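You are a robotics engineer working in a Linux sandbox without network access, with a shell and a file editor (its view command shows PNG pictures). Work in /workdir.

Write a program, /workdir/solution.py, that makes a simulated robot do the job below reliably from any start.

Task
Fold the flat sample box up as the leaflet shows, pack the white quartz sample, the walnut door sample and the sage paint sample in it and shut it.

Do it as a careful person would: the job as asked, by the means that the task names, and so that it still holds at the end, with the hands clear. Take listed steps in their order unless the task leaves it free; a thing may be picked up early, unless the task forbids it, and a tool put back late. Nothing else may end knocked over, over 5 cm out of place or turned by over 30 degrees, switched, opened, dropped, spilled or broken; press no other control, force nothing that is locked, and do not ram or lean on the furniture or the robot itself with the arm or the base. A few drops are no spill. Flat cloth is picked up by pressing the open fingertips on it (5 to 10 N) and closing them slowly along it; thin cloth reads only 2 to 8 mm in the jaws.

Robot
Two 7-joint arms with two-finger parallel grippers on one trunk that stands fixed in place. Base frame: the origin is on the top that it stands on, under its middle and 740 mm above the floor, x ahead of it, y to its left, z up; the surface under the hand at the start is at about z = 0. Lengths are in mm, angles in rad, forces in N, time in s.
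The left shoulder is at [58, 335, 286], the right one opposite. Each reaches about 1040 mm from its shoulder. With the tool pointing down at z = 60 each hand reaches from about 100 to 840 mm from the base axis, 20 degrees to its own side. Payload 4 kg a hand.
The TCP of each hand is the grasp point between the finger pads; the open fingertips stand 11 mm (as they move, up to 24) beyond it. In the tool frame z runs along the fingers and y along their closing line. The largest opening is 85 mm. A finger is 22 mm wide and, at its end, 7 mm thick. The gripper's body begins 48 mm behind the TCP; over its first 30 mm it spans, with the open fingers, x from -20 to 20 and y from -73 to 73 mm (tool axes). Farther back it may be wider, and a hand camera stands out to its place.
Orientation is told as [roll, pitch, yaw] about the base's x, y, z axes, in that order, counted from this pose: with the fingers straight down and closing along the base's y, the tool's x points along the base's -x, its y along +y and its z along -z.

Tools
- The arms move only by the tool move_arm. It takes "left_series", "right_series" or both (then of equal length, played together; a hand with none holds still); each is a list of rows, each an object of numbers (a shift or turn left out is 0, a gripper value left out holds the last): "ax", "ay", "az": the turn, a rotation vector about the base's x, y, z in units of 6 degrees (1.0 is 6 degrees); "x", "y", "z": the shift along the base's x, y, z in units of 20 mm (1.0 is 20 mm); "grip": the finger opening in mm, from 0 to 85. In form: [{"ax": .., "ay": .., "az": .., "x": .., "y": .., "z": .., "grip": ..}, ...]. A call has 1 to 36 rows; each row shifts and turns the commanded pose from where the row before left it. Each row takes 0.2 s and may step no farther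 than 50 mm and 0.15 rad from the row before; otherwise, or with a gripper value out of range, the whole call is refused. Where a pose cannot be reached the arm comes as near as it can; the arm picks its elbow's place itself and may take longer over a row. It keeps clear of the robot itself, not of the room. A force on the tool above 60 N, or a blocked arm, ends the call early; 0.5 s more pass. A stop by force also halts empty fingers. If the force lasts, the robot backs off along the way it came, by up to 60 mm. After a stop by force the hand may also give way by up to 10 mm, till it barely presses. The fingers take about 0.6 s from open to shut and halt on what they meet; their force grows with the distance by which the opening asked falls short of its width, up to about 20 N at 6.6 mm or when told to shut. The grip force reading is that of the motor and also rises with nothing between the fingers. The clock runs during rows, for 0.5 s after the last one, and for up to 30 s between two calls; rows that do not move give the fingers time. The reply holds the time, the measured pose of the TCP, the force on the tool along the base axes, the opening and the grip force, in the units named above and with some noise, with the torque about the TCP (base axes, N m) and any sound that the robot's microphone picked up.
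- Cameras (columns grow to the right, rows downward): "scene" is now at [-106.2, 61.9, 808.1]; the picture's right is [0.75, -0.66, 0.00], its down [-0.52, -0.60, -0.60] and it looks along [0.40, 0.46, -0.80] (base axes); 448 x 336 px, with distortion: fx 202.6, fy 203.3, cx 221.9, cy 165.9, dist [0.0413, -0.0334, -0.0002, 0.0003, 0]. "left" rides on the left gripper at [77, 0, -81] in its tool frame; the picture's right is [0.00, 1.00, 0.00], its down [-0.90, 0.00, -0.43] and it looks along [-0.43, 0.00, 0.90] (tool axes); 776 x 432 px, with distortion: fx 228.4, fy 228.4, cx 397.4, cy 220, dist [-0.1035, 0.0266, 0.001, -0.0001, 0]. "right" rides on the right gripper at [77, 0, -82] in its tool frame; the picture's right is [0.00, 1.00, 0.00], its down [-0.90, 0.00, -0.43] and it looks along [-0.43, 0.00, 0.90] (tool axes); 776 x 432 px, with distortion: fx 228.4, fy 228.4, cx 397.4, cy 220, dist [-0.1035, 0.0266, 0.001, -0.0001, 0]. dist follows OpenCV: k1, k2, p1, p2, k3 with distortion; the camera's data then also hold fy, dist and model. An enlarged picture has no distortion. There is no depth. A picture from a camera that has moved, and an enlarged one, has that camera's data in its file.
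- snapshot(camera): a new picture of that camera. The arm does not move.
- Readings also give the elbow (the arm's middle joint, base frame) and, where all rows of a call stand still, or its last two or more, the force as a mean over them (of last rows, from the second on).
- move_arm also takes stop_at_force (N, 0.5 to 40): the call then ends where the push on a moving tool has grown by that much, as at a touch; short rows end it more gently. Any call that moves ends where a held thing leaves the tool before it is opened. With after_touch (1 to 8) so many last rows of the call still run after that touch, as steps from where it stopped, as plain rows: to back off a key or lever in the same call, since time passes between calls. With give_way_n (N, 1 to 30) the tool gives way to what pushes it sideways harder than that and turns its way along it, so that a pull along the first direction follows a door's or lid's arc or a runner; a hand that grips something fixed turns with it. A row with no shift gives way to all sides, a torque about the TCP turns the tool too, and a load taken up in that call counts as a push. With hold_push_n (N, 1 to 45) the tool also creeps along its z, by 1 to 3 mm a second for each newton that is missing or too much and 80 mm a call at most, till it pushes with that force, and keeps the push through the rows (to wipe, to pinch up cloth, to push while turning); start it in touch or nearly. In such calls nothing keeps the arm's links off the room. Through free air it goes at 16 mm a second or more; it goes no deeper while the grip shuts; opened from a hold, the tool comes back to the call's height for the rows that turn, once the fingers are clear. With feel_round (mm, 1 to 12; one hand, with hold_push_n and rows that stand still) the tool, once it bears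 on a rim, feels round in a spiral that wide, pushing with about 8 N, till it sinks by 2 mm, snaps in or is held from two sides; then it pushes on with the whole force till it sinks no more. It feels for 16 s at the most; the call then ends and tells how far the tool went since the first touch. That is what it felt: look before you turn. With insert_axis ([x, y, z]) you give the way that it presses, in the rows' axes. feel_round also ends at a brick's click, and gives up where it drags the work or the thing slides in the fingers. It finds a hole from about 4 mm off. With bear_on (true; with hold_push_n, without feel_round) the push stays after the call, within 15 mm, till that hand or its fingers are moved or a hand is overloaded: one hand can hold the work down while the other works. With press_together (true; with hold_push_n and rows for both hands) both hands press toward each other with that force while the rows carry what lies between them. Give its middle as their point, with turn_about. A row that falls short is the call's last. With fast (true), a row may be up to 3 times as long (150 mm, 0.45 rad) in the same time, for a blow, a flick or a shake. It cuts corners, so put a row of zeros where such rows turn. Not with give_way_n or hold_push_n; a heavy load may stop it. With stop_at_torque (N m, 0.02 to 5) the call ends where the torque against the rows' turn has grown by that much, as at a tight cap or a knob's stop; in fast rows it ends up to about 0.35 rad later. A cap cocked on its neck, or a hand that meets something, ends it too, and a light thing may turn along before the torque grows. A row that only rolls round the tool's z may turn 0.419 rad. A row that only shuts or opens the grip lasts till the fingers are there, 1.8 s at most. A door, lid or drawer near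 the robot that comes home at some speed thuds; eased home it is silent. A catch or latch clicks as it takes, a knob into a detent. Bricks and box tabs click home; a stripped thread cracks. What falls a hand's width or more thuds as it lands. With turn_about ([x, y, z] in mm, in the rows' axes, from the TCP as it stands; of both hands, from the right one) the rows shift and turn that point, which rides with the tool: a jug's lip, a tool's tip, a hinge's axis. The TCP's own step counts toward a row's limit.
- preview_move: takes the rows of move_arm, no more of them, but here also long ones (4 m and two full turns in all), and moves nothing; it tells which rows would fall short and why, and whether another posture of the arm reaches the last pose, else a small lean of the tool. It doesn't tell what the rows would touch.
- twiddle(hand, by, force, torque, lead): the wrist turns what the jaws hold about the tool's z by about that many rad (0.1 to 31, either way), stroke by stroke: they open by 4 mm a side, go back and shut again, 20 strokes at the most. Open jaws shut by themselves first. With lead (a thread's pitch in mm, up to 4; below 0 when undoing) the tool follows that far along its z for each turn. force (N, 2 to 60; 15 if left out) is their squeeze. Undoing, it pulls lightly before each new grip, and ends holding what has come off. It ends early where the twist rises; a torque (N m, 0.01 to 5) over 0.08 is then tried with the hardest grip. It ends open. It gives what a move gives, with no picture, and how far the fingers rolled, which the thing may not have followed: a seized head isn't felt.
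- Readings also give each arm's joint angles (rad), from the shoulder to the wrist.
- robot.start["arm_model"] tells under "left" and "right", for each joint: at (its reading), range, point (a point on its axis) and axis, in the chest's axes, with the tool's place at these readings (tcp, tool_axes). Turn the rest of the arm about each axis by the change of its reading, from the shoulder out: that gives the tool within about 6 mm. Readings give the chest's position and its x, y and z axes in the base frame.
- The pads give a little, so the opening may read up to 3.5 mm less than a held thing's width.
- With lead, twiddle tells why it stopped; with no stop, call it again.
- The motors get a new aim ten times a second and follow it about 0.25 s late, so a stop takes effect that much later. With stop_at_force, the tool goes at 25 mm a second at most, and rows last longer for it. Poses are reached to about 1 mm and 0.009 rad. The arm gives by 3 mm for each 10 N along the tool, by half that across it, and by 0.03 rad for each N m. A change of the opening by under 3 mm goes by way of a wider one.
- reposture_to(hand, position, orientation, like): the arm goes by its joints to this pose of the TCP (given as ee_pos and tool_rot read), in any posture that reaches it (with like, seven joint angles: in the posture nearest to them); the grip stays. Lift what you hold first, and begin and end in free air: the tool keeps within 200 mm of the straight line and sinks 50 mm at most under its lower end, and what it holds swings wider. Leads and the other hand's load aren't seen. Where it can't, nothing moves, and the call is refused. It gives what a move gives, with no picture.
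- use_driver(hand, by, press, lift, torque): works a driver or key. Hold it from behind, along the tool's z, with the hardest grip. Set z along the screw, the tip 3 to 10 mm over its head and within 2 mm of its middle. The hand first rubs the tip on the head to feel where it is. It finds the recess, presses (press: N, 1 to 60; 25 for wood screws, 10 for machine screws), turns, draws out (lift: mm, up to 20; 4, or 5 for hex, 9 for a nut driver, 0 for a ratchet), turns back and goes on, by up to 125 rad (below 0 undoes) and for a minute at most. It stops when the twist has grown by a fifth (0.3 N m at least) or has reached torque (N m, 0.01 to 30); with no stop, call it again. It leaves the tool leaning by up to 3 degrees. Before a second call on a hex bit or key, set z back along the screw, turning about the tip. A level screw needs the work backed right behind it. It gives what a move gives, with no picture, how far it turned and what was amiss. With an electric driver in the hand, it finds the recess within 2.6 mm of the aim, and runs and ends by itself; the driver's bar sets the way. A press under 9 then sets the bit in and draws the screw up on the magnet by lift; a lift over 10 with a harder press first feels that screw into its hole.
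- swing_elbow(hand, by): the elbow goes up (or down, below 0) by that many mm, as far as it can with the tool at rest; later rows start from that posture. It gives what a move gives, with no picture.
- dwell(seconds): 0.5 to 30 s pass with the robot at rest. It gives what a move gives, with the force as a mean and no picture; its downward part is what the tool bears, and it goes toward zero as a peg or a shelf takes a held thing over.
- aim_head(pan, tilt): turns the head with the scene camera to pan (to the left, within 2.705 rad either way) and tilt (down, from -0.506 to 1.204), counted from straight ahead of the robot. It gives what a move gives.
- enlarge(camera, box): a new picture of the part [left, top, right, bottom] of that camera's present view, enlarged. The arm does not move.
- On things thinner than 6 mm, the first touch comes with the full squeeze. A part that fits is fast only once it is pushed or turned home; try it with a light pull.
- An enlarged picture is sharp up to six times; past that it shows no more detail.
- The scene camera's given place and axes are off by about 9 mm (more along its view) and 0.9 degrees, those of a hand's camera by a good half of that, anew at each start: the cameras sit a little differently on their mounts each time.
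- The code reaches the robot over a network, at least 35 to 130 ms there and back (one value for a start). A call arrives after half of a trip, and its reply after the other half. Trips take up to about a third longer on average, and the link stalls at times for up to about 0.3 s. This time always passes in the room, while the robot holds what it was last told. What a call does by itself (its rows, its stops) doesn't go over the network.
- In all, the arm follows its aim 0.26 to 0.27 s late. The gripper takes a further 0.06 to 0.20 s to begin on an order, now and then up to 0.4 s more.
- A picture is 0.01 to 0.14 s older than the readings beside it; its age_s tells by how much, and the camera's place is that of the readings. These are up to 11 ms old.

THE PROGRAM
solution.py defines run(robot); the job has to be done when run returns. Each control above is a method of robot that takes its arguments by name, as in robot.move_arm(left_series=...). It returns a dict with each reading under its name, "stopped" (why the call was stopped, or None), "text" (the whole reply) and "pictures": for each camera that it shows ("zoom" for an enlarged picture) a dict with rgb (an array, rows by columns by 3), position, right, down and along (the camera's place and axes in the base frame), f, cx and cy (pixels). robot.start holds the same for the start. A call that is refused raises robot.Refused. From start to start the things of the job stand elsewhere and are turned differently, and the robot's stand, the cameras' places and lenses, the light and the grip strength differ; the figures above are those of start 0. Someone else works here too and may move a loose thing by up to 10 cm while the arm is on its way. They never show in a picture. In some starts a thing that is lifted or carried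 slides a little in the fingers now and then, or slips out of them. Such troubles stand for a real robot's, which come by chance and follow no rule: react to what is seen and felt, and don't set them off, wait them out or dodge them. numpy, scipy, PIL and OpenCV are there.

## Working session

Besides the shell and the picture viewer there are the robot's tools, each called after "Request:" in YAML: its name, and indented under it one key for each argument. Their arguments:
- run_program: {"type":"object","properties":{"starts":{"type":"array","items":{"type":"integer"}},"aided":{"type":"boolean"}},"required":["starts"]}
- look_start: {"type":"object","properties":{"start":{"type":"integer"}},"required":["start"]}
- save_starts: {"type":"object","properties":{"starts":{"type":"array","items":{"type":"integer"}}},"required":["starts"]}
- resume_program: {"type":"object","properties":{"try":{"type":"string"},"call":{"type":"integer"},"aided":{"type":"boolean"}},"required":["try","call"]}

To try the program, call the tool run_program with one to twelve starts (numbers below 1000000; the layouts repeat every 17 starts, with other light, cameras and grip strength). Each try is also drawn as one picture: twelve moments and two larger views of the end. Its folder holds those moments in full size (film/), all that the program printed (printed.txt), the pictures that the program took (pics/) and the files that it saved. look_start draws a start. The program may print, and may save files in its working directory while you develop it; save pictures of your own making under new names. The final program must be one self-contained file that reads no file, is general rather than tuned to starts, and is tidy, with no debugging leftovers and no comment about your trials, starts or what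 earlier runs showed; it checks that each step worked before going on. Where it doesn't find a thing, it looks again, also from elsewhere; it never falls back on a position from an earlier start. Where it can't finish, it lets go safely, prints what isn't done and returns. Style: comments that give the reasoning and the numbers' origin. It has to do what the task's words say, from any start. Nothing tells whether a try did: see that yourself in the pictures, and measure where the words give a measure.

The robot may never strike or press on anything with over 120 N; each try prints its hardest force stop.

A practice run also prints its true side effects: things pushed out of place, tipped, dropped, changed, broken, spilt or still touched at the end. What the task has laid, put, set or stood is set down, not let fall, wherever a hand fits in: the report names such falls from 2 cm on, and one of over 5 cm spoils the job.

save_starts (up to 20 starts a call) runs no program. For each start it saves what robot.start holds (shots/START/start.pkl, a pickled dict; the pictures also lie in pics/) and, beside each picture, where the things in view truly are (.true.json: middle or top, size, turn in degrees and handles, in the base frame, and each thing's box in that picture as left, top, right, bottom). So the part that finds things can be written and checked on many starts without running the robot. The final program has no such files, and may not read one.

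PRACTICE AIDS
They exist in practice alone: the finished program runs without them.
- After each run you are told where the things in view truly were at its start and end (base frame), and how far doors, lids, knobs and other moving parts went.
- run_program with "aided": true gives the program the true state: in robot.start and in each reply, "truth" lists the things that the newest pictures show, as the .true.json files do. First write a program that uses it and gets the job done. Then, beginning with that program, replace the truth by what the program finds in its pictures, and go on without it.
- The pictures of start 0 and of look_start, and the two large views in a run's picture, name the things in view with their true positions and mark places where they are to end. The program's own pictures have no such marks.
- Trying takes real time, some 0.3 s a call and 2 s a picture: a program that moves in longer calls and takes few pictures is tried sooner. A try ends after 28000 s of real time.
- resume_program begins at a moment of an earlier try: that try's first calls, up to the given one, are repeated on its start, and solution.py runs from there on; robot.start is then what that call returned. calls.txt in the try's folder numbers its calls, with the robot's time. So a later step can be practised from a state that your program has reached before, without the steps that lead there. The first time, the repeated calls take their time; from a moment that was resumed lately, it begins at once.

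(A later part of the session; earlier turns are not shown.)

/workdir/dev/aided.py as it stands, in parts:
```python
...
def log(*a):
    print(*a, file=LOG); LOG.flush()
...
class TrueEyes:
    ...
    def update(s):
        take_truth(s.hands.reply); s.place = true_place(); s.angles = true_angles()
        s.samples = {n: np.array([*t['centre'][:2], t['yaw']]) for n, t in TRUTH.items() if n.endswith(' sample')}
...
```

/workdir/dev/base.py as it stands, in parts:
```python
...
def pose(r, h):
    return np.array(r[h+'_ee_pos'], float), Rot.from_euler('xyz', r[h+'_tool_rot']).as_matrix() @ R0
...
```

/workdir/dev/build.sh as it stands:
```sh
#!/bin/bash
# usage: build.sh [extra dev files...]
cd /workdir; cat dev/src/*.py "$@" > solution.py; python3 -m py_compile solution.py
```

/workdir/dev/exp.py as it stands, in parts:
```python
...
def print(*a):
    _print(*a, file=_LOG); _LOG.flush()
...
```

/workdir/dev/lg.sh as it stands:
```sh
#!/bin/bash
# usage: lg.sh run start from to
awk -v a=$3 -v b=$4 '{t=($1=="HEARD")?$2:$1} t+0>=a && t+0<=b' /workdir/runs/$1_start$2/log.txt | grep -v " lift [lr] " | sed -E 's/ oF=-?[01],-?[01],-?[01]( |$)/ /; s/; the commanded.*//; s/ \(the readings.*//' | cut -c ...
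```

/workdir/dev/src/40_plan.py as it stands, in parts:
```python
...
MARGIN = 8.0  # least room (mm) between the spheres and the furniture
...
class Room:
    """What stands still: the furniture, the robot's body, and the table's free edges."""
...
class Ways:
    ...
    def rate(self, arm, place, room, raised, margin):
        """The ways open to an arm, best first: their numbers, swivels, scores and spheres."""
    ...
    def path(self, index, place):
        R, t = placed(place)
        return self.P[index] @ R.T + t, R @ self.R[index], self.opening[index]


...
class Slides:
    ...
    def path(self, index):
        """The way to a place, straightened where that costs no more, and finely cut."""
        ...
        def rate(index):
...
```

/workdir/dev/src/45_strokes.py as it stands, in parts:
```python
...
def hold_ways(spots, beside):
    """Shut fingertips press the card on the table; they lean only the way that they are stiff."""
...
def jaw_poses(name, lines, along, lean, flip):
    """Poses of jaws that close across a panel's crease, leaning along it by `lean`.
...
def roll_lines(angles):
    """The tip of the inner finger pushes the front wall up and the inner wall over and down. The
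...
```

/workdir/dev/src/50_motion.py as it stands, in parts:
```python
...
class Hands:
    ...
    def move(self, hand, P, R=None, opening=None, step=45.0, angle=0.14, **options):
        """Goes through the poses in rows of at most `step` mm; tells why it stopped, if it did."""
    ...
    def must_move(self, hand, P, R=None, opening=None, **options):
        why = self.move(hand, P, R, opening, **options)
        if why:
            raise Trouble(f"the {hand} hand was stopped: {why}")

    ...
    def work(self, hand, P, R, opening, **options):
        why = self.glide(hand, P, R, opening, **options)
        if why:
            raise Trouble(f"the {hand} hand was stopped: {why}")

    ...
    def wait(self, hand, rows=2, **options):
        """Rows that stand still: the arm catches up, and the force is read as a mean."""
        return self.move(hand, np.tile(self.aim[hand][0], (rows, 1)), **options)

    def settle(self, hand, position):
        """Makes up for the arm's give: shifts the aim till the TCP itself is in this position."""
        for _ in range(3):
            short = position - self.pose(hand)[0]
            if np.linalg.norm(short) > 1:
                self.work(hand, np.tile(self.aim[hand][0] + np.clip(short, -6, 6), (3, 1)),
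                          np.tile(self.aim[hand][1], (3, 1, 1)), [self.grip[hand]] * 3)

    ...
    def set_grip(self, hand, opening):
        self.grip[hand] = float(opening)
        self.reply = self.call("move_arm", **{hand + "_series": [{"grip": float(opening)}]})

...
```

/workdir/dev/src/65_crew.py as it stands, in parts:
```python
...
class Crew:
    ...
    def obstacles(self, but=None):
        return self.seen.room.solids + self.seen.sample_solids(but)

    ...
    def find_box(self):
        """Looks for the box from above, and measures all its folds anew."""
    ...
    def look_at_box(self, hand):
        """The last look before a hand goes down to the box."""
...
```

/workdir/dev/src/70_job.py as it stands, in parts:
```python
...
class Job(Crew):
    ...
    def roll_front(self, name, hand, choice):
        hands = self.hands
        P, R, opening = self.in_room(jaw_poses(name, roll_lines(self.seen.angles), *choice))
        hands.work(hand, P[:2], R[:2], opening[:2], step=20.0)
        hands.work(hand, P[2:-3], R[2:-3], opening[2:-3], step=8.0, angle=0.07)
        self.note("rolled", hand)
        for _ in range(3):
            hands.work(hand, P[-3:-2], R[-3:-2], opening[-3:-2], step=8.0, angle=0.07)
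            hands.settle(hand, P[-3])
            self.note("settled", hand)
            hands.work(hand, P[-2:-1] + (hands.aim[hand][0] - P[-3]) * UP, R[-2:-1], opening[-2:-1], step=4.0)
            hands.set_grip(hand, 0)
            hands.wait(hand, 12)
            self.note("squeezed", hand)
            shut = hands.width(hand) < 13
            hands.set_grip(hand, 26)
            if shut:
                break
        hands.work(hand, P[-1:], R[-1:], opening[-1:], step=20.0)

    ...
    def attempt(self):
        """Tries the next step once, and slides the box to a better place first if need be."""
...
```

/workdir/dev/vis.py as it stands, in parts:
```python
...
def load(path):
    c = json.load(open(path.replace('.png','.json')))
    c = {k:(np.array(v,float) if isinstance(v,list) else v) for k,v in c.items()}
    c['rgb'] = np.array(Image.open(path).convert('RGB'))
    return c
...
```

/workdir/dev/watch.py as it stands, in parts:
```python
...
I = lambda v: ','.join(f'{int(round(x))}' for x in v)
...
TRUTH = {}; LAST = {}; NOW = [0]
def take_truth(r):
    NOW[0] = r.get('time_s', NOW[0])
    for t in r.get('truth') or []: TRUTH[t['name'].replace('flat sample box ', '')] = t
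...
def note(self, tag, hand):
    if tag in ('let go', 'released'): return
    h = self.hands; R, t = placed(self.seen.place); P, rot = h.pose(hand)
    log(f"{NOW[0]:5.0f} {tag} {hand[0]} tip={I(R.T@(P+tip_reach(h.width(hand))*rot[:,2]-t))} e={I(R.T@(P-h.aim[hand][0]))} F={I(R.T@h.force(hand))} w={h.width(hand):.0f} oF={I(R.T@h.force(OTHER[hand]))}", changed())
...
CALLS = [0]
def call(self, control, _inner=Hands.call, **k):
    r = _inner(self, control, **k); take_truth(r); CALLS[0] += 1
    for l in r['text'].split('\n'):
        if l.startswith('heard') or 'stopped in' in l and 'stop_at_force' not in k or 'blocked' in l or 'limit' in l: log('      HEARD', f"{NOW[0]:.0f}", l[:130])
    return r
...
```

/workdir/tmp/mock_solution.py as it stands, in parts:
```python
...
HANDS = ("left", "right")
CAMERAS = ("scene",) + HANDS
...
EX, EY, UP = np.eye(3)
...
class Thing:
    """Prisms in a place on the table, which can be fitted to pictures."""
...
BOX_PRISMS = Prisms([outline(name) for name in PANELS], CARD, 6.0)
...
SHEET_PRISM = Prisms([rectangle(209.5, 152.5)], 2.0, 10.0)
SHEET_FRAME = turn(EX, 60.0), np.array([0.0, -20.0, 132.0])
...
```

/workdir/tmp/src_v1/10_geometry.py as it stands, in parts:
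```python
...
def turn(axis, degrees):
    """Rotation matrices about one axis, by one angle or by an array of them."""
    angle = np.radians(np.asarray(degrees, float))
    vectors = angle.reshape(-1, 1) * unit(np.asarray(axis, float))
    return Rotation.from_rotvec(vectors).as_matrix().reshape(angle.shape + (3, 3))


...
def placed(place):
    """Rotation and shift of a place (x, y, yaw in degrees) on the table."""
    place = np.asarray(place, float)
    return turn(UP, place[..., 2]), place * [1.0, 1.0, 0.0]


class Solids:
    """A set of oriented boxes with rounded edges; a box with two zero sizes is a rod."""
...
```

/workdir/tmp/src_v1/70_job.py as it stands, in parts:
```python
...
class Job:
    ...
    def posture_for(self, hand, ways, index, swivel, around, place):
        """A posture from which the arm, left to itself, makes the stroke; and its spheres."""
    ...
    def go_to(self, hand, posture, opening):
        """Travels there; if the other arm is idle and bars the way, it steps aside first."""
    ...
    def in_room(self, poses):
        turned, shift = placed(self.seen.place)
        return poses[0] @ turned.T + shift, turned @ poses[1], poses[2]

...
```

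```bash
cd /workdir; dev/lg.sh 064 53 150 720; cat dev/src/50_motion.py
```

```text
  152 down l tip=429,-195,5 e=0,0,0 F=1,0,0 w=48 SA=751,325,127z10
  155 laid [-0.4 -2.4 -0.2] False 
  160 look 1 err [ 2.8 -0.6  0.1]  
  168 bear l tip=50,-44,2 e=0,0,0 F=1,1,38 w=0 bw=0 fw=0 lfe=0 rfe=0
  173 look 1 err [ 1.8 -1.5  0.2]  
  173 way right (50, 34, -1)
  176 bear l tip=51,-44,2 e=0,0,0 F=0,8,41 w=0 
  182 edge r tip=-50,-152,2 e=0,0,0 F=0,-1,-1 w=0 oF=1,7,41 
  200 deepest r tip=-49,-75,30 e=1,-8,16 F=-10,-16,30 w=0 oF=1,9,40 ls=130
  206 creased r tip=-49,-86,18 e=0,0,0 F=0,-10,27 w=0 oF=1,10,38 
  208 look 2 err [ 2.4 -0.5  0. ]  ls=127
  208 done r tip=-57,-98,95 e=0,0,0 F=0,0,-1 w=0 oF=1,8,41 
  208 == crease right side call 100 cpu 45
  208 score -inf
  222 contradicted (np.int64(73), np.int64(71))
  248 look 1 err [ 1.8 -1.2 -0.1] ls+11 ls=76 box=280,281,29t0
  248 TROUBLE the box has been moved 
  248 trouble l tip=67,90,410 e=0,0,0 F=1,0,0 w=0 
  248 trouble r tip=-54,-4,202 e=0,0,0 F=0,1,0 w=85 
  248 score -inf
  248 slide [282.2 280.8  28.9] [402.2 320.8  -1.1] 12 1
  270 sample True [-1.9  1.4 -0.5] 
  271 sample False [ 0.1  0.1 -0.1] 
  276 grasped l tip=284,129,6 e=0,0,1 F=-1,0,1 w=48 WA=467,530,-147z10
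  281 down l tip=406,284,6 e=0,0,0 F=0,1,0 w=48 WA=499,725,-146z10
  284 laid [-0.4 -1.1 -0.6] False WA=499,724,-146z10
  296 look 2 err [ 4.2 -2.8 -0.4] ls+10 
  304 gripped l tip=0,-94,26 e=0,-1,1 F=-1,-1,4 w=3 ls=90 box=284,277,29t0
  306 slid l tip=76,-103,26 e=0,-2,1 F=1,0,0 w=3 box=400,318,-1t0
  309 look 2 err [ 3.7 -0.8 -0.4]  ls=76
  323 look 1 err [ 2.1 -1.  -0.3]  lid=0
  330 bear r tip=-50,-45,5 e=0,0,0 F=-1,0,33 w=0 bw=0
  335 look 1 err [ 0.9  0.7 -0.1]  
  335 way left (-50, 0, 1)
  338 bear r tip=-49,-46,5 e=0,0,0 F=0,-6,33 w=0 
  344 edge l tip=-50,152,0 e=0,0,0 F=1,0,-1 w=0 oF=1,-6,32 rs=1
  361 deepest l tip=-49,71,22 e=1,4,12 F=-4,8,26 w=0 oF=0,-7,33 rbe=-24 rfe=-24 rs=147
  367 creased l tip=-49,70,13 e=0,0,0 F=4,-2,25 w=0 oF=0,-6,33 rbe=-78 rfe=-78 rs=161
  368 look 1 err [ 1.5  0.  -0.1]  rbe=-41 rfe=-41 rs=92
  368 done l tip=-57,99,97 e=0,0,0 F=0,0,-1 w=0 oF=0,-7,32 
  368 == ear right back ear call 179 cpu 72
  368 score 63.9
  372 look 1 err [ 1.  -0.2 -0.1]  
  372 way left (60, 14, 180)
  379 TROUBLE the left hand was stopped: stopped in row 15 (left hand): the force on the tool changed by as much as was asked
  379 trouble l tip=-125,64,20 e=0,0,0 F=-2,2,-1 w=0 oF=0,-6,32 
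  379 trouble r tip=-49,-45,5 e=0,0,0 F=0,-6,32 w=0 oF=-2,2,-1 
  399 look 3 err [ 2.1 -0.2 -0.4]  lid=0 rbe=34 box=398,314,-1t0
  399 score 65.6
  405 look 1 err [ 1.8  0.  -0.3]  
  413 bear r tip=-51,-46,2 e=0,0,0 F=0,1,33 w=0 bw=0
  425 look 1 err [ 2.7 -0.8 -0.6]  
  425 way left (90, 26, 180)
  438 deepest l tip=-68,53,30 e=0,0,1 F=0,1,1 w=0 oF=0,-3,34 rbe=148 rs=86 box=402,311,-3t0
  454 look 3 err [ 2.1 -0.9 -0.4]  rbe=86 rs=83
  454 done l tip=8,112,160 e=0,0,0 F=0,0,0 w=85 oF=2,-3,34 
  454 == ear right front ear call 214 cpu 86
  454 score 76.7
  464 look 1 err [ 1.8  1.6 -0.2]  
  464 way left (150, 0, 0)
  479 deepest l tip=65,66,25 e=1,0,0 F=0,-1,0 w=0 oF=1,-2,34 rfe=154 rs=84
  481 look 1 err [ 3.3  1.  -0.2] rs+4 rfe=90 box=401,311,-3t0
  481 done l tip=107,57,78 e=0,0,0 F=0,0,0 w=0 oF=1,-1,33 
  481 == stand right side call 224 cpu 88
  481 score 74.5
  490 look 1 err [ 2.3  1.4 -0.3] rfe+4 
  490 way left (0, 0, 1)
  493 pushed l tip=1,102,30 e=1,4,0 F=-2,9,2 w=0 oF=2,-2,33 rs=92
  495 look 1 err [ 2.3  1.1 -0.3] rfe+4 
  495 done l tip=0,116,79 e=0,0,1 F=0,-1,-1 w=0 oF=0,-2,33 
  495 == ear left front ear call 233 cpu 90
  495 score 61.8
  504 look 1 err [ 5.  -1.1  0.1]  
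  504 way left (0, 14, 180)
  517 deepest l tip=63,-72,23 e=0,0,1 F=1,0,0 w=0 oF=0,-1,34 lfe=152 ls=69 box=401,312,-3t0
  519 look 1 err [ 4.1 -1.7 -0.1] lfe+5 lfe=89 ls=68
  519 done l tip=105,-60,79 e=-1,0,2 F=0,0,0 w=0 oF=0,-2,34 
  519 == ear left back ear call 243 cpu 92
  519 score 62.0
  533 look 1 err [ 2.7 -0.6 -0.6]  box=400,308,-3t0
  540 bear l tip=50,-45,2 e=0,0,0 F=0,1,39 w=0 
  556 look 1 err [ 1.4 -1.2 -0.5]  
  556 way right (240, 14, 180)
  570 deepest r tip=-63,-75,27 e=0,0,0 F=1,0,0 w=0 oF=-1,1,42 lbe=159 ls=67
  572 look 1 err [ 0.4 -0.1 -0.3] lbe-89 lbe=93 ls=66
  572 done r tip=-105,-67,79 e=0,-1,1 F=0,-1,1 w=0 oF=-1,0,42 
  572 falls short
  572 score 61.0
  576 look 1 err [ 1.2 -1.  -0.5] lbe-91 
  576 way right (210, 14, 180)
  589 deepest r tip=-63,-80,28 e=-1,0,0 F=-1,0,0 w=0 oF=0,1,42 lbe=161 ls=64
  609 look 3 err [ 1.4 -0.7 -0.5]  lbe=96
  609 done r tip=-32,-129,164 e=0,0,0 F=0,0,2 w=85 oF=1,0,42 
  609 == stand left side call 284 cpu 102
  609 score 63.4
  622 look 1 err [ 2.6 -0.6 -0.7]  box=399,308,-3t0
  630 bear l tip=-1,0,5 e=0,0,0 F=2,-1,38 w=0 
  653 look 1 err [ 1.8 -0.5 -0.5]  
  653 way right (55, 12, 1)
  657 pushed r tip=-55,-103,31 e=0,-5,0 F=-1,-9,3 w=0 oF=1,-1,40 ls=92
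  658 look 1 err [ 1.4 -0.8 -0.5]  ls=76
  658 done r tip=-53,-118,81 e=0,0,0 F=0,0,1 w=0 oF=2,-1,38 
  658 falls short
  658 score 63.4
  671 look 1 err [ 1.3 -0.5 -0.5]  
  671 way right (55, 0, 1)
  675 pushed r tip=-56,-103,31 e=0,-5,1 F=-2,-11,4 w=0 oF=2,0,39 ls=92
  676 look 1 err [ 1.5 -0.6 -0.5]  ls=76
  676 done r tip=-56,-117,78 e=-1,-1,0 F=-1,0,0 w=0 oF=3,0,39 
  676 falls short
  676 score 63.4
  687 look 1 err [ 1.7 -0.4 -0.5]  
  687 way right (55, 24, 1)
  691 pushed r tip=-55,-103,32 e=0,-5,0 F=-2,-10,2 w=0 oF=1,0,39 ls=92
  692 look 1 err [ 1.6 -0.4 -0.6]  ls=76
  692 done r tip=-55,-117,81 e=0,0,0 F=1,0,0 w=0 oF=1,-1,38 
  692 falls short
  692 score 63.4
  696 look 1 err [ 2.7 -0.4 -0.6]  box=398,308,-3t0
  696 way right (55, 12, 1)
  699 pushed r tip=-55,-103,31 e=0,-5,-1 F=0,-11,3 w=0 oF=1,0,40 ls=92
  700 look 1 err [ 2.2 -0.4 -0.6]  ls=76
  700 done r tip=-55,-114,80 e=-1,2,0 F=0,-1,-1 w=0 oF=0,0,39 
  700 == crease front wall call 328 cpu 114
  700 score 70.1


# --------------------------------------------------------------------------- moving

def tool_pose(reply, hand):
    return (np.array(reply[hand + "_ee_pos"], float),
            Rotation.from_euler("xyz", reply[hand + "_tool_rot"]).as_matrix() @ TOOL_DOWN)


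class Hands:
    """Sends paths of TCP poses to the robot and keeps its newest readings."""

    def __init__(self, robot):
        self.robot, self.reply = robot, robot.start
        self.arms = {hand: Arm(robot.start, hand) for hand in HANDS}
        self.aim = {hand: self.pose(hand) for hand in HANDS}  # rows count from the last aim
        self.passed = 0  # how many of its poses the last stopped move had passed
        self.grip = {hand: min(self.width(hand), 85.0) for hand in HANDS}
        self.clicks = 0  # how many have been heard

    def call(self, control, **arguments):
        try:
            reply = getattr(self.robot, control)(**arguments)
        except self.robot.Refused as refusal:
            raise NoRoute(f"the robot refused: {refusal}")
        self.clicks += "".join(re.findall(r"heard:.*", reply["text"])).count("click")
        return reply

    def pose(self, hand):
        return tool_pose(self.reply, hand)

    def joints(self, hand):
        return np.array(self.reply[hand + "_joint angles"], float)

    def force(self, hand):
        return np.array(self.reply[hand + "_ft_force"], float)

    def give(self, hand):
        return self.arms[hand].give(self.joints(hand))[1]

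    def width(self, hand):
        return float(self.reply[hand + "_grip_width"])

    def move(self, hand, P, R=None, opening=None, step=45.0, angle=0.14, **options):
        """Goes through the poses in rows of at most `step` mm; tells why it stopped, if it did."""
        P = np.reshape(P, (-1, 3))
        R = np.broadcast_to(self.aim[hand][1] if R is None else R, (len(P), 3, 3))
        opening = np.broadcast_to(self.grip[hand] if opening is None else opening, len(P))
        keys = (np.vstack([self.aim[hand][0], P]), np.concatenate([self.aim[hand][1][None], R]))
        numbers = densify(*keys, np.arange(len(P) + 1), step, angle)[2]
        P, R, opening = densify(*keys, np.r_[self.grip[hand], opening], step, angle)
        done = 0
        while done < len(P):
            rows, (at, facing) = [], self.aim[hand]
            for k in range(done, min(done + 36, len(P))):
                values = np.r_[(P[k] - at) / 20, np.degrees(rotvec(R[k] @ facing.T)) / 6]
                rows.append(dict(zip(("x", "y", "z", "ax", "ay", "az"), values.tolist())))
                # The jaws take a step of under 3 mm by way of a wider opening, so gather those.
                change = abs(opening[k] - self.grip[hand])
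                if change >= 3.5 or (change > 1.5 and k == len(P) - 1):
                    rows[-1]["grip"] = self.grip[hand] = float(np.clip(opening[k], 0, 85))
                at, facing = P[k], R[k]
            done += len(rows)
            self.reply = self.call("move_arm", **{hand + "_series": rows}, **options)
            self.aim[hand] = at, facing
            why = self.reply["stopped"] or ("out of reach" in self.reply["text"] and "out of reach")
            # A stop or a kept push shifts the robot's aim; in free air it is where the hand is.
            astray = (np.linalg.norm(self.force(hand)) < 3
                      and np.linalg.norm(self.pose(hand)[0] - at) > 3)
            if why or astray or "hold_push_n" in options:
                self.aim[hand] = self.pose(hand)
            if why:
                row = re.search(r"in row (\d+)", why)
                at_row = done - len(rows) + (int(row.group(1)) - 1 if row else 0)
                self.passed = int(np.ceil(numbers[min(at_row, len(P) - 1)] - 1e-6)) - 1
                self.grip[hand] = float(opening[min(at_row, len(P) - 1)])
                return why
        return None

    def must_move(self, hand, P, R=None, opening=None, **options):
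        why = self.move(hand, P, R, opening, **options)
        if why:
            raise Trouble(f"the {hand} hand was stopped: {why}")

    def glide(self, hand, P, R, opening, **options):
        """A move in which card may come and go between the fingers.

        The robot stops when it does, as if it had dropped something; the path then goes on.
        """
        for _ in range(8):
            why = self.move(hand, P, R, opening, **options)
            if not why or "left the tool" not in why:
                break
            P, R, opening = P[self.passed:], R[self.passed:], opening[self.passed:]
        return why

    def work(self, hand, P, R, opening, **options):
        why = self.glide(hand, P, R, opening, **options)
        if why:
            raise Trouble(f"the {hand} hand was stopped: {why}")

    def shift(self, hand, by, **options):
        return self.move(hand, self.aim[hand][0] + by, **options)

    def wait(self, hand, rows=2, **options):
        """Rows that stand still: the arm catches up, and the force is read as a mean."""
        return self.move(hand, np.tile(self.aim[hand][0], (rows, 1)), **options)

    def settle(self, hand, position):
        """Makes up for the arm's give: shifts the aim till the TCP itself is in this position."""
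        for _ in range(3):
            short = position - self.pose(hand)[0]
            if np.linalg.norm(short) > 1:
                self.work(hand, np.tile(self.aim[hand][0] + np.clip(short, -6, 6), (3, 1)),
                          np.tile(self.aim[hand][1], (3, 1, 1)), [self.grip[hand]] * 3)

    def bear_down(self, hand, force, rows, sideways=np.zeros(3), **options):
        """Presses down with up to this force, and sideways with that; tells the force it took.

        The arm gives aslant, and pressing straight down would drag the box along. So the tool
        creeps the way that the arm gives.
        """
        joints, give = self.arms[hand].give(self.joints(hand))
        axis = unit(give @ -UP)
        force = min(force, MOST_GIVE / np.linalg.norm(joints @ UP))
        for push in force * np.array([1, 0.85, 0.7]):
            to = self.aim[hand][0] + give @ (sideways + self.force(hand) * [1, 1, 0])
            if not self.move(hand, [to] * rows, hold_push_n=float((sideways - push * UP) @ axis),
                             insert_axis=axis.tolist(), **options):
                break
        return self.force(hand)[2]

    def set_grip(self, hand, opening):
        self.grip[hand] = float(opening)
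        self.reply = self.call("move_arm", **{hand + "_series": [{"grip": float(opening)}]})

    def reposture(self, hand, q):
        _, _, P, R = self.arms[hand].forward(q)
        angles = Rotation.from_matrix(R @ TOOL_DOWN).as_euler("xyz")
        self.reply = self.call("reposture_to", hand=hand, position=P.tolist(),
                               orientation=angles.tolist(), like=q.tolist())
        self.aim[hand] = self.pose(hand)
        if self.reply["stopped"]:
            raise Trouble(f"the {hand} arm was stopped: {self.reply['stopped']}")

    def travel(self, hand, goal, around, rng, opening=None, load=0.0):
        """Takes an arm through free air to the posture `goal`; False if there is no route.

        What it holds reaches no farther than `load` from the TCP. Where the robot refuses a route
        as too near to itself, a wider one is sought.
        """
        for berth in (0, 25, 50):
            body = Solids((c, A, h, r + berth) for c, A, h, r in ROBOT_BODY.items[2:] if berth)
            try:
                return self.take_route(hand, goal, around + body, rng, opening, load)
            except NoRoute:
                continue
        return False

    def take_route(self, hand, goal, around, rng, opening, load):
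        arm = self.arms[hand]
        widths = {self.grip[hand], self.grip[hand] if opening is None else opening}

        def room_of(q):
            _, _, at, facing = arm.forward(q)
            rooms = [posture_room(arm, q, width, around) for width in widths]
            rooms.append(200 * (-facing[..., 2, 2] - 0.2))  # the hand keeps hanging
            if load:
                rooms.append(np.minimum(around.distance(at), at[..., 2]) - load)
            return np.min(rooms, axis=0)

        start = self.joints(hand)
        route = find_route(arm, start, goal, room_of, rng)
        if route is None:
            return False
        line = np.vstack([joint_line(a, b, 0.06)[1:] for a, b in zip(route, route[1:])])
        _, _, P, R = arm.forward(line)
        # Rows are three times as quick as reposture_to, but the elbow then goes its own way.
        drifted, kept = arm.follow(start, P, R)
        rest = joint_line(drifted[-1], goal)
        least = min(MARGIN + 4, room_of(np.array([start, goal])).min() - 3)
        if (kept.all() and np.abs(goal - drifted[-1]).max() < 0.8
                and room_of(np.vstack([drifted, rest])).min() > least):
            # Near things, the elbow is checked every few rows and put back if it has strayed.
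            links = arm.spheres(drifted, 0)[:, len(HAND_RADII):]
            keys = row_indices(P, R)
            rows = 8 if (around.distance(links) - LINK_RADII).min() < 50 else len(keys)
            for part in np.array_split(keys, -(-len(keys) // rows)):
                self.must_move(hand, P[part], R[part], opening, step=49.0, angle=0.148)
                if part[-1] < keys[-1] and np.abs(self.joints(hand) - drifted[part[-1]]).max() > 0.1:
                    self.reposture(hand, drifted[part[-1]])
            if np.abs(self.joints(hand) - goal).max() > 0.05:
                self.reposture(hand, goal)
        else:
            if opening is not None and abs(opening - self.grip[hand]) > 1:
                self.set_grip(hand, opening)
            for a, b in zip(route, route[1:]):
                # In short pieces, so that it has no cause to pick a path of its own.
                _, _, P, _ = arm.forward(joint_line(a, b))
                pieces = int(np.linalg.norm(np.diff(P, axis=0), axis=1).sum() / 250) + 1
                for q in np.linspace(a, b, pieces + 1)[1:]:
                    self.reposture(hand, q)
        return True


def row_indices(P, R):
    """Thins a finely cut path out to the poses that one row each can reach."""
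    keys, last = [0], 0
    for k in range(1, len(P) - 1):
        turned = np.linalg.norm(rotvec(R[k + 1] @ R[last].T))
        if np.linalg.norm(P[k + 1] - P[last]) > 48 or turned > 0.145:
            keys.append(k)
            last = k
    return keys + [len(P) - 1]
```

```bash
cd /workdir; cat dev/replay.py; head -40 dev/x8.py; head -12 runs/064_start53/log.txt | tail -4; grep -h "score" runs/064_start53/log.txt | head -3;  for d in runs/06[0-4]_start*; do echo -n "$(basename $d) "; grep -q "== roll" $d/log.txt && sed -n '/== crease front wall/,/== crease lid flap/p' $d/log.txt | grep -E " way | deepest | rolled | settled | squeezed |heard" | head -8 | sed -E 's/ oF=[-0-9,]+//; s/ (lbe|rbe|rs|ls|lfe|rfe|box|lid|bw|fw|w)=[-0-9,t]+//g; s/ e=[-0-9,]+//; s/^ *[0-9]+ //; s/HEARD [0-9]+ heard://; s/(deepest|rolled|settled|squeezed) . tip=/\1 /; s/way (left|right)//' | cut -c1-60| tr '\n' '|' | tr -s ' ' | sed 's/deepest [^ ]* [^ ]*/D/; s/rolled/R/g; s/settled/S/g; s/squeezed/Q/g'; echo; done
```

```text
"""A Job on the kinematic mock, in a state that a real try has saved."""
import sys; sys.path.insert(0,'/workdir/dev')
from mock import *
def records(run,k):
    out=[]
    with open(f'/workdir/runs/{run}_start{k}/data.pkl','rb') as f:
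        while True:
            try: d=pickle.load(f)
            except Exception: break
            if d['tag']!='view': out.append(d)
    return out
def resumed(run,k,t,tag='==',verbose=True):
    d=min((d for d in records(run,k) if d['tag']==tag),key=lambda d:abs(d['time']-t)); st=d['state']
    m=Mock(0); m.k=k; m.start={**st['start'],**st['reply']}; m.arms={h:Arm(st['start'],h) for h in HANDS}; m.wall=600
    m.q={h:np.array(st['reply'][h+'_joint angles']) for h in HANDS}; m.w=dict(st['grip']); m.F={h:np.array(st['reply'][h+'_ft_force']) for h in HANDS}
    m.out=install(m,verbose); job=Job(m); e=job.seen; Job.survey=lambda s:None
    e.room=Room(Solids(st['furniture']),st['edges']); e.box=Thing(BOX_PRISMS,'card',panel_frames,st['place'],st['angles'])
    e.loose,e.packed,e.heights,job.todo,job.holder,job.hands.clicks=st['loose'],st['packed'],st['heights'],st['todo'],st['holder'],st['clicks']
    return m,job
if __name__=='__main__':
    m,job=resumed(sys.argv[1],int(sys.argv[2]),float(sys.argv[3])); job.fold_and_pack(); print(*m.out)

QUIET = set()
def run(robot):
    listen(robot); job = Job(robot); resumed(job)
    steps(job, [8, 9, 10]); finish(robot)
START = 4
  120 white quartz sample [610.4 465.6 138.1] 6
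  120 walnut door sample [469.4 529.3  34. ] 6
  120 sage paint sample [547.7 255.4 126.8] 6
  120 == crease right side call 53 cpu 38
  120 score -inf
  208 score -inf
  248 score -inf
060_start1 
060_start11 
060_start2 
060_start6 
061_start0 
061_start11 
061_start2 
061_start4 
061_start7 
061_start9 
062_start4 
063_start30  (0, -12, 1)|D iw=6 wt=7| (0, 0, -1)|R 82,-1,24 F=4,2,8 iw=42 wt=98|S 83,1,6 F=-3,1,1 iw=60 wt=97|Q 92,0,6 F=-5,-1,0 iw=109 wt=71| (0, 0, -1)| click, click|
063_start34 
063_start35 
063_start36  (0, -12, 1)|D iw=6 wt=7| (0, 0, -1)|R 83,-1,19 F=2,-1,2 iw=49 wt=98|S 83,0,6 F=0,0,2 iw=58 wt=96|Q 94,0,6 F=-1,1,3 iw=109 wt=71| (0, 0, -1)| click, click|
063_start37  (0, 12, 1)|D iw=7 wt=8| (0, 0, -1)|R 82,1,18 F=-3,-1,3 iw=50 wt=97|S 83,0,6 F=-2,0,2 iw=61|Q 91,0,7 F=-4,3,2 iw=108 wt=73| (0, 0, -1)| click, click|
063_start38  (0, -12, 1)|D iw=6 wt=7| (0, 12, 1)|R 81,0,24 F=-1,1,6 iw=44 wt=98|S 82,0,8 F=-6,1,4 iw=60|Q 90,0,9 F=-3,0,7 iw=110 wt=70| (0, 0, -1)| click, click|
063_start39 
063_start40  (0, -12, 1)|D iw=6 wt=7| (0, 0, -1)|R 82,0,25 F=1,-1,8 iw=40 wt=98|S 83,0,4 F=-3,1,-2 iw=59 wt=97|Q 93,0,6 F=-3,0,1 iw=109 wt=71| (0, 0, -1)| click, click|
063_start42  (0, 12, 1)|D iw=6 wt=7| (0, 0, -1)|R 82,0,23 F=0,-1,6 iw=42 wt=98|S 84,0,3 F=-4,2,-2 iw=61 wt=97|Q 93,0,5 F=-7,2,0 iw=109 wt=71| (0, 0, -1)| click, click|
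063_start45 
063_start46  (0, -12, 1)|D iw=7 wt=8| (0, -24, -1)|R 84,0,23 F=1,-1,7 iw=45 wt=98|S 84,0,8 F=4,0,3 iw=56|Q 94,0,8 F=3,0,4 iw=108 wt=72| (0, 0, 1)| click, click|
063_start49  (0, -12, 1)|D iw=6 wt=7| (0, 0, -1)|R 83,2,24 F=5,-1,9 iw=39 wt=98|S 83,-1,3 F=1,3,0 iw=55|Q 94,-1,4 F=4,-2,4 iw=108 wt=72| (0, 0, -1)| click, click|
064_start50  (0, -12, 1)|D iw=6 wt=7| (0, -24, -1)|R 84,1,21 F=2,0,2 iw=65 wt=85|S 83,1,9 F=1,0,3 iw=61 wt=94|Q 94,0,9 F=1,0,4 iw=109 wt=71| (0, 0, 1)| click, click|
064_start51  (0, -12, 1)|D iw=6 wt=7| (0, 0, -1)|R 83,0,21 F=3,0,4 iw=47 wt=98|S 83,0,5 F=4,0,6 iw=59|Q 93,0,6 F=2,0,6 iw=108 wt=72| (0, 0, -1)| click, click|
064_start52  (0, 12, 1)|D iw=6 wt=7| (0, 0, -1)|R 81,0,24 F=0,1,7 iw=40 wt=98|S 83,0,6 F=-3,1,-2 iw=60 wt=96|Q 93,0,8 F=-1,-1,2 iw=108 wt=72| (0, 0, -1)| click, click|
064_start53  (0, 12, 1)|D iw=7 wt=8| (0, -12, 1)|R 81,0,42 F=12,4,35 iw=53 wt=64|S 83,0,8 F=-1,2,-4 iw=85 wt=69|Q 93,-1,10 F=-3,-2,-1 iw=110 wt=71| (0, 0, -1)| click, click|
064_start54  (0, 12, 1)|D iw=6 wt=7| (0, -12, 1)|R 83,0,21 F=-2,1,5 iw=48 wt=97|S 84,0,7 F=-2,1,2 iw=59 wt=98|Q 93,0,7 F=-3,1,2 iw=108 wt=72| (0, 0, -1)| click, click|
064_start55  (0, -12, 1)|D iw=7 wt=8| (0, 0, -1)|R 82,1,21 F=0,1,4 iw=47 wt=96|S 83,-1,4 F=-4,1,-3 iw=59 wt=97|Q 92,-1,5 F=-2,-2,0 iw=110 wt=71| (0, 0, -1)| click, click|
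064_start56  (0, 12, 1)|D iw=6 wt=7| (0, 0, -1)|R 82,1,24 F=4,-1,9 iw=39 wt=98|S 83,0,5 F=-1,2,0 iw=57|Q 94,0,6 F=0,0,2 iw=109 wt=71| (0, 0, -1)| click, click|
064_start57  (0, 12, 1)|D iw=7 wt=8| (0, 12, -1)|R 83,1,26 F=4,1,7 iw=72 wt=69|S 84,0,5 F=-1,1,-2 iw=80 wt=72|Q 94,0,6 F=4,0,0 iw=111 wt=69| (0, 0, -1)|R 82,1,19 F=4,0,4 iw=90 wt=57|
064_start58  (0, 12, 1)|D iw=6 wt=7| (0, 0, -1)|R 83,-1,20 F=-1,1,4 iw=45 wt=98|S 83,0,6 F=-2,-1,2 iw=57|Q 94,-1,6 F=-2,-1,5 iw=105 wt=76| (0, 0, -1)| click, click|
064_start59  (0, -12, 1)|D iw=6 wt=7| (0, 0, -1)|R 83,0,19 F=-2,0,4 iw=43 wt=98|S 83,0,6 F=-1,1,0 iw=52|Q 95,-1,7 F=0,-2,4 iw=108 wt=72| (0, 0, -1)| click, click|
064_start60  (0, -12, 1)|D iw=6 wt=7| (0, 0, -1)|R 81,1,23 F=0,0,6 iw=38 wt=98|S 83,0,5 F=-3,2,0 iw=56 wt=97|Q 93,-1,6 F=-3,1,0 iw=110 wt=70| (0, 0, -1)| click, click|
064_start61  (0, -12, 1)|D iw=6 wt=7| (0, -24, 1)|R 81,0,21 F=-3,0,3 iw=55 wt=98|S 81,-1,9 F=-14,-2,20 iw=62 wt=97| (0, -12, -1)|R 83,0,19 F=0,-1,1 iw=77 wt=74|S 82,0,7 F=-1,-1,-1 iw=78 wt=78|
```

```bash
cd /workdir; cat > /tmp/a.py <<'EOF'
from dev.lib import *
import re
for f in sorted(glob.glob('/workdir/runs/06[34]_start*/log.txt')):
    s=open(f).read()
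    if '== roll' not in s: continue
    i=s.index(' rolled '); j=s.index('\n',i); A={}
    for n,v in re.findall(r' (\w+)=(-?\d+)(?= |\n)',s[:i]): A[n]=v
    looks=re.findall(r'look \d err (\[.*?\][^=\n]*?)(?: \w+=|\n)',s[:i]); way=re.findall(r'way (.*)',s[:i])[-1]
    print(f.split('/')[-2],{k:A.get(k) for k in ('ls','rs','lfe','rfe','fw','wt','iw')},way,looks[-1],re.findall(r'(?:iw|wt)=\d+',s[i:j]))
EOF
dev/py /tmp/a.py
```

```text
063_start30 {'ls': '91', 'rs': '90', 'lfe': '90', 'rfe': '90', 'fw': '34', 'wt': '1', 'iw': '1'} right (0, 0, -1) [ 1.7  1.7 -0.5]   ['iw=42', 'wt=98']
063_start36 {'ls': '87', 'rs': '90', 'lfe': '86', 'rfe': '87', 'fw': '34', 'wt': '1', 'iw': '1'} left (0, 0, -1) [ 0.3  0.2 -0.7]   ['iw=49', 'wt=98']
063_start37 {'ls': '90', 'rs': '92', 'lfe': '87', 'rfe': '90', 'fw': '33', 'wt': '1', 'iw': '1'} left (0, 0, -1) [ 3.4 -0.5  0.4] fw+5  ['iw=50', 'wt=97']
063_start38 {'ls': '90', 'rs': '90', 'lfe': '87', 'rfe': '89', 'fw': '36', 'wt': '1', 'iw': '1'} right (0, 12, 1) [ 3.1 -0.8  0.1] ls+4  ['iw=44', 'wt=98']
063_start40 {'ls': '92', 'rs': '87', 'lfe': '89', 'rfe': '89', 'fw': '35', 'wt': '1', 'iw': '1'} right (0, 0, -1) [ 0.3  1.3 -0.9]   ['iw=40', 'wt=98']
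063_start42 {'ls': '91', 'rs': '90', 'lfe': '90', 'rfe': '89', 'fw': '34', 'wt': '1', 'iw': '1'} right (0, 0, -1) [1.2 0.1 0.4] rs+4  ['iw=42', 'wt=98']
063_start46 {'ls': '91', 'rs': '92', 'lfe': '88', 'rfe': '90', 'fw': '34', 'wt': '1', 'iw': '1'} left (0, -24, -1) [-0.5  1.4 -0.2]   ['iw=45', 'wt=98']
063_start49 {'ls': '90', 'rs': '92', 'lfe': '87', 'rfe': '88', 'fw': '35', 'wt': '1', 'iw': '1'} right (0, 0, -1) [-1.4  0.4 -0. ]   ['iw=39', 'wt=98']
064_start50 {'ls': '92', 'rs': '92', 'lfe': '92', 'rfe': '92', 'fw': '35', 'wt': '1', 'iw': '1'} left (0, -24, -1) [ 0.5  1.9 -0.3]   ['iw=65', 'wt=85']
064_start51 {'ls': '92', 'rs': '90', 'lfe': '94', 'rfe': '92', 'fw': '34', 'wt': '1', 'iw': '1'} right (0, 0, -1) [-0.2 -0.7 -0.1]   ['iw=47', 'wt=98']
064_start52 {'ls': '90', 'rs': '90', 'lfe': '86', 'rfe': '90', 'fw': '34', 'wt': '1', 'iw': '1'} right (0, 0, -1) [ 1.   0.7 -0.2]   ['iw=40', 'wt=98']
064_start53 {'ls': '76', 'rs': '92', 'lfe': '88', 'rfe': '90', 'fw': '33', 'wt': '1', 'iw': '1'} right (0, -12, 1) [-0.1  0.8 -0.6]   ['iw=53', 'wt=64']
064_start54 {'ls': '90', 'rs': '92', 'lfe': '87', 'rfe': '91', 'fw': '35', 'wt': '1', 'iw': '1'} left (0, -12, 1) [ 0.8 -0.7 -0.6]   ['iw=48', 'wt=97']
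064_start55 {'ls': '92', 'rs': '92', 'lfe': '89', 'rfe': '90', 'fw': '35', 'wt': '1', 'iw': '1'} right (0, 0, -1) [ 1.1 -1.  -0.7] rs+4  ['iw=47', 'wt=96']
064_start56 {'ls': '92', 'rs': '90', 'lfe': '92', 'rfe': '91', 'fw': '34', 'wt': '1', 'iw': '1'} right (0, 0, -1) [-0.4  1.   0.1]   ['iw=39', 'wt=98']
064_start57 {'ls': '92', 'rs': '92', 'lfe': '89', 'rfe': '91', 'fw': '35', 'wt': '1', 'iw': '1'} right (0, 12, -1) [-0.8  2.1  0.3] wt+7  ['iw=72', 'wt=69']
064_start58 {'ls': '90', 'rs': '92', 'lfe': '93', 'rfe': '90', 'fw': '34', 'wt': '1', 'iw': '1'} left (0, 0, -1) [-0.3  1.3 -0.3]   ['iw=45', 'wt=98']
064_start59 {'ls': '90', 'rs': '92', 'lfe': '94', 'rfe': '90', 'fw': '34', 'wt': '1', 'iw': '1'} left (0, 0, -1) [-1.  -0.3  0.4]   ['iw=43', 'wt=98']
064_start60 {'ls': '92', 'rs': '90', 'lfe': '88', 'rfe': '90', 'fw': '34', 'wt': '1', 'iw': '1'} right (0, 0, -1) [ 0.   0.9 -0.5]   ['iw=38', 'wt=98']
064_start61 {'ls': '92', 'rs': '90', 'lfe': '89', 'rfe': '90', 'fw': '34', 'wt': '1', 'iw': '1'} left (0, -24, 1) [ 7.3 -0.9 -0.8] lfe+6 rfe+4  ['iw=55', 'wt=98']
```

```bash
cd /workdir; cat > dev/again.py <<'EOF'

# ---- dev only: goes on from a state that an earlier try has saved
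def restore(robot, name, call):
    D = []
    with open(f'/workdir/runs/{name}/data.pkl', 'rb') as f:
        while True:
            try: d = pickle.load(f)
            except Exception: break
            if d['tag'] != 'view' or len(D) < 3: D.append(d)
    d = [d for d in D if 'state' in d and d['state']['call'] == call][-1]; st = d['state']; TRUTH.update(d['truth']); take_truth(robot.start)
    class Again:
        start = {**st['start'], 'pictures': {v['camera']: v['reply']['pictures'][v['camera']] for v in D[:3]}}
        def __getattr__(s, n): return getattr(robot, n)
    job = Job(Again()); e, h = job.seen, job.hands
    h.reply = st['reply']; h.aim = {x: h.pose(x) for x in HANDS}; h.grip, h.clicks = st['grip'], st['clicks']
    for c in CAMERAS: e.mounts[c][:] = st['mounts'][c]
    e.greys = st['greys']; e.room = Room(Solids(st['furniture']), st['edges']); e.box = Thing(BOX_PRISMS, 'card', panel_frames, st['place'], st['angles'])
    e.leaflet = Thing(SHEET_PRISM, "paper", lambda _: {0: SHEET_FRAME}, st['leaflet'], {})
    e.loose, e.packed, e.heights, job.todo, job.holder = st['loose'], st['packed'], st['heights'], st['todo'], st['holder']
    job.survey = lambda: None; CALLS[0] = call
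    return job
def peek(job, tag, hand):
    job.hands.call('snapshot', camera=hand); job.note(tag, hand)
EOF
cat > dev/x9.py <<'EOF'
def roll_front(self, name, hand, choice):
    hands = self.hands
    lines = roll_lines(self.seen.angles)
    P, R, opening = self.in_room(jaw_poses(name, lines, *choice))
    hands.work(hand, P[:2], R[:2], opening[:2], step=20.0)
    for k in range(2, len(P) - 3):
        hands.work(hand, P[k:k+1], R[k:k+1], opening[k:k+1], step=8.0, angle=0.07); self.note(f"r{k} {I(lines[k])}", hand)
    hands.work(hand, P[-3:-2], R[-3:-2], opening[-3:-2], step=8.0, angle=0.07)
    hands.settle(hand, P[-3]); self.note("settled", hand)
    hands.work(hand, P[-2:-1] + (hands.aim[hand][0] - P[-3]) * UP, R[-2:-1], opening[-2:-1], step=4.0)
    hands.set_grip(hand, 0); hands.wait(hand, 6); self.note("squeezed", hand)
    for _ in range(2):
        hands.set_grip(hand, 14); self.note("eased", hand)
        hands.move(hand, hands.aim[hand][0] + 16 * UP, step=6.); self.note("risen", hand)
        hands.set_grip(hand, 0); self.note("regripped", hand)
        hands.move(hand, hands.aim[hand][0] - 16 * UP, step=3.); self.note("dragged", hand)
    hands.set_grip(hand, 26); self.note("opened", hand)
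    hands.work(hand, P[-1:], R[-1:], opening[-1:], step=20.0)
Job.roll_front = roll_front
def run(robot):
    job = restore(robot, '064_start57', 351); job.attempt()
EOF
dev/build.sh dev/watch.py dev/again.py dev/x9.py
```

```text
(no output)
```

Request:
resume_program:
  try: "064_start57"
  call: 351
  aided: true

```text
start 57: the program crashed; ended at 834 s after 42 calls; force stops 0; side effects: none; picture: runs/065_start57/film.png
truly, at the start (base frame, mm): flat sample box middle [195.0, 233.0, 2.0], turned 133.0 degrees; white quartz sample middle [433.0, 568.0, 10.0], turned -107.0 degrees; flat sample box inside top [194.0, 232.0, 3.0], turned 133.0 degrees; walnut door sample middle [545.0, 510.0, 10.0], turned -173.0 degrees; sage paint sample middle [477.0, 319.0, 10.0], turned 21.0 degrees; sample box leaflet middle [344.0, -49.0, 133.0], turned -137.0 degrees; flat sample box left front ear middle [364.0, 232.0, 2.0], turned to -0.0 degrees (shut 90.0, open 0.0); flat sample box left side middle [275.0, 148.0, 2.0], turned to 0.0 degrees (shut 90.0, open 0.0); flat sample box left back ear middle [187.0, 65.0, 2.0], turned to 0.0 degrees (shut 90.0, open 0.0); flat sample box front wall middle [284.0, 317.0, 2.0], turned to -0.0 degrees (shut 90.0, open 0.0); flat sample box wall top middle [305.0, 337.0, 2.0], turned to -0.0 degrees (shut 90.0, open 0.0); flat sample box inner wall middle [325.0, 357.0, 2.0], turned to 0.0 degrees (shut 90.0, open 0.0); flat sample box right front ear middle [204.0, 403.0, 2.0], turned to -0.0 degrees (shut 90.0, open 0.0); flat sample box back wall middle [106.0, 149.0, 2.0], turned to -0.0 degrees (shut 90.0, open 0.0)
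truly, at the end (base frame, mm): flat sample box middle [401.0, 301.0, 2.0], turned 104.0 degrees; white quartz sample middle [567.0, 599.0, 10.0], turned -107.0 degrees; flat sample box inside top [400.0, 301.0, 3.0], turned 104.0 degrees; walnut door sample middle [727.0, 325.0, 10.0], turned -174.0 degrees; sage paint sample middle [725.0, 449.0, 10.0], turned 21.0 degrees; flat sample box right back ear middle [255.0, 386.0, 2.0], turned to 1.2 degrees (shut 90.0, open 0.0); flat sample box back wall middle [283.0, 272.0, 2.0], turned to 0.2 degrees (shut 90.0, open 0.0); flat sample box right lid wing middle [140.0, 347.0, 2.0], turned to 0.1 degrees (shut 90.0, open 0.0); flat sample box right side middle [373.0, 415.0, 2.0], turned to -0.1 degrees (shut 90.0, open 0.0); flat sample box lid middle [169.0, 244.0, 2.0], turned to -0.3 degrees (shut 90.0, open 0.0); flat sample box left back ear middle [312.0, 171.0, 27.0], turned to -30.4 degrees (shut 90.0, open 0.0); flat sample box left side middle [423.0, 213.0, 27.0], turned to 91.2 degrees (shut 90.0, open 0.0); sample box leaflet middle [344.0, -49.0, 133.0], turned -137.0 degrees; flat sample box left lid wing middle [191.0, 139.0, 2.0], turned to 0.1 degrees (shut 90.0, open 0.0); flat sample box lid flap middle [60.0, 217.0, 2.0], turned to 0.0 degrees (shut 90.0, open 0.0); flat sample box right front ear middle [492.0, 444.0, 2.0], turned to 0.3 degrees (shut 90.0, open 0.0)
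truly, parts that move: flat sample box left front ear turns from 90 (shut) to 0 (open) degrees: -0 at the start, -76.8 to -0 on the way, -39.1 at the end; flat sample box left side turns from 90 (shut) to 0 (open) degrees: 0 at the start, 0 to 160.5 on the way, 91.2 at the end; flat sample box left back ear turns from 90 (shut) to 0 (open) degrees: 0 at the start, -76.8 to 0.1 on the way, -30.4 at the end; flat sample box front wall turns from 90 (shut) to 0 (open) degrees: -0 at the start, -0 to 0.4 on the way, 0 at the end; flat sample box wall top turns from 90 (shut) to 0 (open) degrees: -0 at the start, -0 to -0 on the way, -0 at the end; flat sample box inner wall turns from 90 (shut) to 0 (open) degrees: 0 at the start, 0 to 0 on the way, -0 at the end; flat sample box right front ear turns from 90 (shut) to 0 (open) degrees: -0 at the start, -0 to 0.4 on the way, 0.3 at the end; flat sample box back wall turns from 90 (shut) to 0 (open) degrees: -0 at the start, -0 to 0.4 on the way, 0.2 at the end
Traceback (most recent call last):
  File "solution.py", line 2400, in look
    sure = seen.follow_box(views, worked)
  File "solution.py", line 2084, in follow_box
    raise Moved("the box is not where it was")
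<run_path>.Moved: the box is not where it was

During handling of the above exception, another exception occurred:

Traceback (most recent call last):
  File "solution.py", line 3303, in run
    job = restore(robot, '064_start57', 351); job.attempt()
                                              ~~~~~~~~~~~^^
  File "solution.py", line 3085, in attempt
    hand, choice = self.take_places(step)
                   ~~~~~~~~~~~~~~~~^^^^^^
  File "solution.py", line 2484, in take_places
    self.look_at_box(OTHER[hand])
    ~~~~~~~~~~~~~~~~^^^^^^^^^^^^^
  File "solution.py", line 2413, in look_at_box
    self.look(hand)
    ~~~~~~~~~^^^^^^
  File "solution.py", line 2403, in look
    self.find_box()
    ~~~~~~~~~~~~~^^
  File "solution.py", line 2386, in find_box
    raise Trouble("the box is not to be found")
<run_path>.Trouble: the box is not to be found
```

```bash
cd /workdir; cat runs/065*/log.txt | cut -c1-170
```

```text
  755 score 61.2
  761 contradicted (np.int64(0), np.int64(82))
```

```bash
cd /workdir; cat > dev/x10.py <<'EOF'
def drag_test(job):
    hands, seen = job.hands, job.seen
    ways = hold_ways([(0, 0)], Solids())
    hand = 'left'
    n, sw, sc, _ = ways.rate(job.arms[hand], seen.place, seen.room.solids, Solids(), MARGIN)
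    for i in range(len(n)):
        f = job.posture_for(hand, ways.path(n[i], seen.place), sw[i], job.obstacles())
        if f: break
    log('way', ways.choices[n[i]]); job.go_to(hand, f[0], 0); job.look_at_box(hand)
    P, R, _ = ways.path(n[i], seen.place); T = placed(seen.place)[0]; job.note('start', hand)
    for opening in (0, 80):
        for force in (5, 15):
            hands.must_move(hand, P[1] + 25 * UP, R[0], opening); hands.wait(hand, 3)
            hands.move(hand, P[1] - 5 * UP, step=5., stop_at_force=3.)
            hands.wait(hand, 6, hold_push_n=float(force)); job.note(f'o{opening} f{force} down', hand)
            for d in (T @ [25, 0, 0], T @ [-25, 0, 0], T @ [0, 25, 0], T @ [0, -25, 0]):
                hands.move(hand, [hands.aim[hand][0] + d] * 3, step=5., hold_push_n=float(force)); job.note('moved', hand)
            if opening:
                for a in (10, -10):
                    hands.move(hand, [hands.aim[hand][0]] * 3, turn(UP, a) @ hands.aim[hand][1], angle=0.04, hold_push_n=float(force)); job.note('turned', hand)
    hands.must_move(hand, P[0], R[0], 0); job.find_box()
def roll_front(self, name, hand, choice):
    hands = self.hands
    lines = roll_lines(self.seen.angles)
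    P, R, opening = self.in_room(jaw_poses(name, lines, *choice))
    hands.work(hand, P[:2], R[:2], opening[:2], step=20.0)
    for k in range(2, len(P) - 3):
        hands.work(hand, P[k:k+1], R[k:k+1], opening[k:k+1], step=8.0, angle=0.07); self.note(f"r{k} {I(lines[k])}", hand)
    hands.work(hand, P[-3:-2], R[-3:-2], opening[-3:-2], step=8.0, angle=0.07)
    hands.settle(hand, P[-3]); self.note("settled", hand)
    hands.work(hand, P[-2:-1] + (hands.aim[hand][0] - P[-3]) * UP, R[-2:-1], opening[-2:-1], step=4.0)
    hands.set_grip(hand, 0); hands.wait(hand, 6); self.note("squeezed", hand)
    for _ in range(2):
        hands.set_grip(hand, 14); self.note("eased", hand)
        hands.move(hand, hands.aim[hand][0] + 16 * UP, step=6.); self.note("risen", hand)
        hands.set_grip(hand, 0); self.note("regripped", hand)
        hands.move(hand, hands.aim[hand][0] - 16 * UP, step=3.); self.note("dragged", hand)
    hands.set_grip(hand, 26); self.note("opened", hand)
    hands.work(hand, P[-1:], R[-1:], opening[-1:], step=20.0)
Job.roll_front = roll_front
def survey(self, _inner=Job.survey):
    _inner(self); drag_test(self); self.todo = self.todo[:11]
Job.survey = survey
EOF
dev/build.sh dev/watch.py dev/x10.py
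```

```text
(no output)
```

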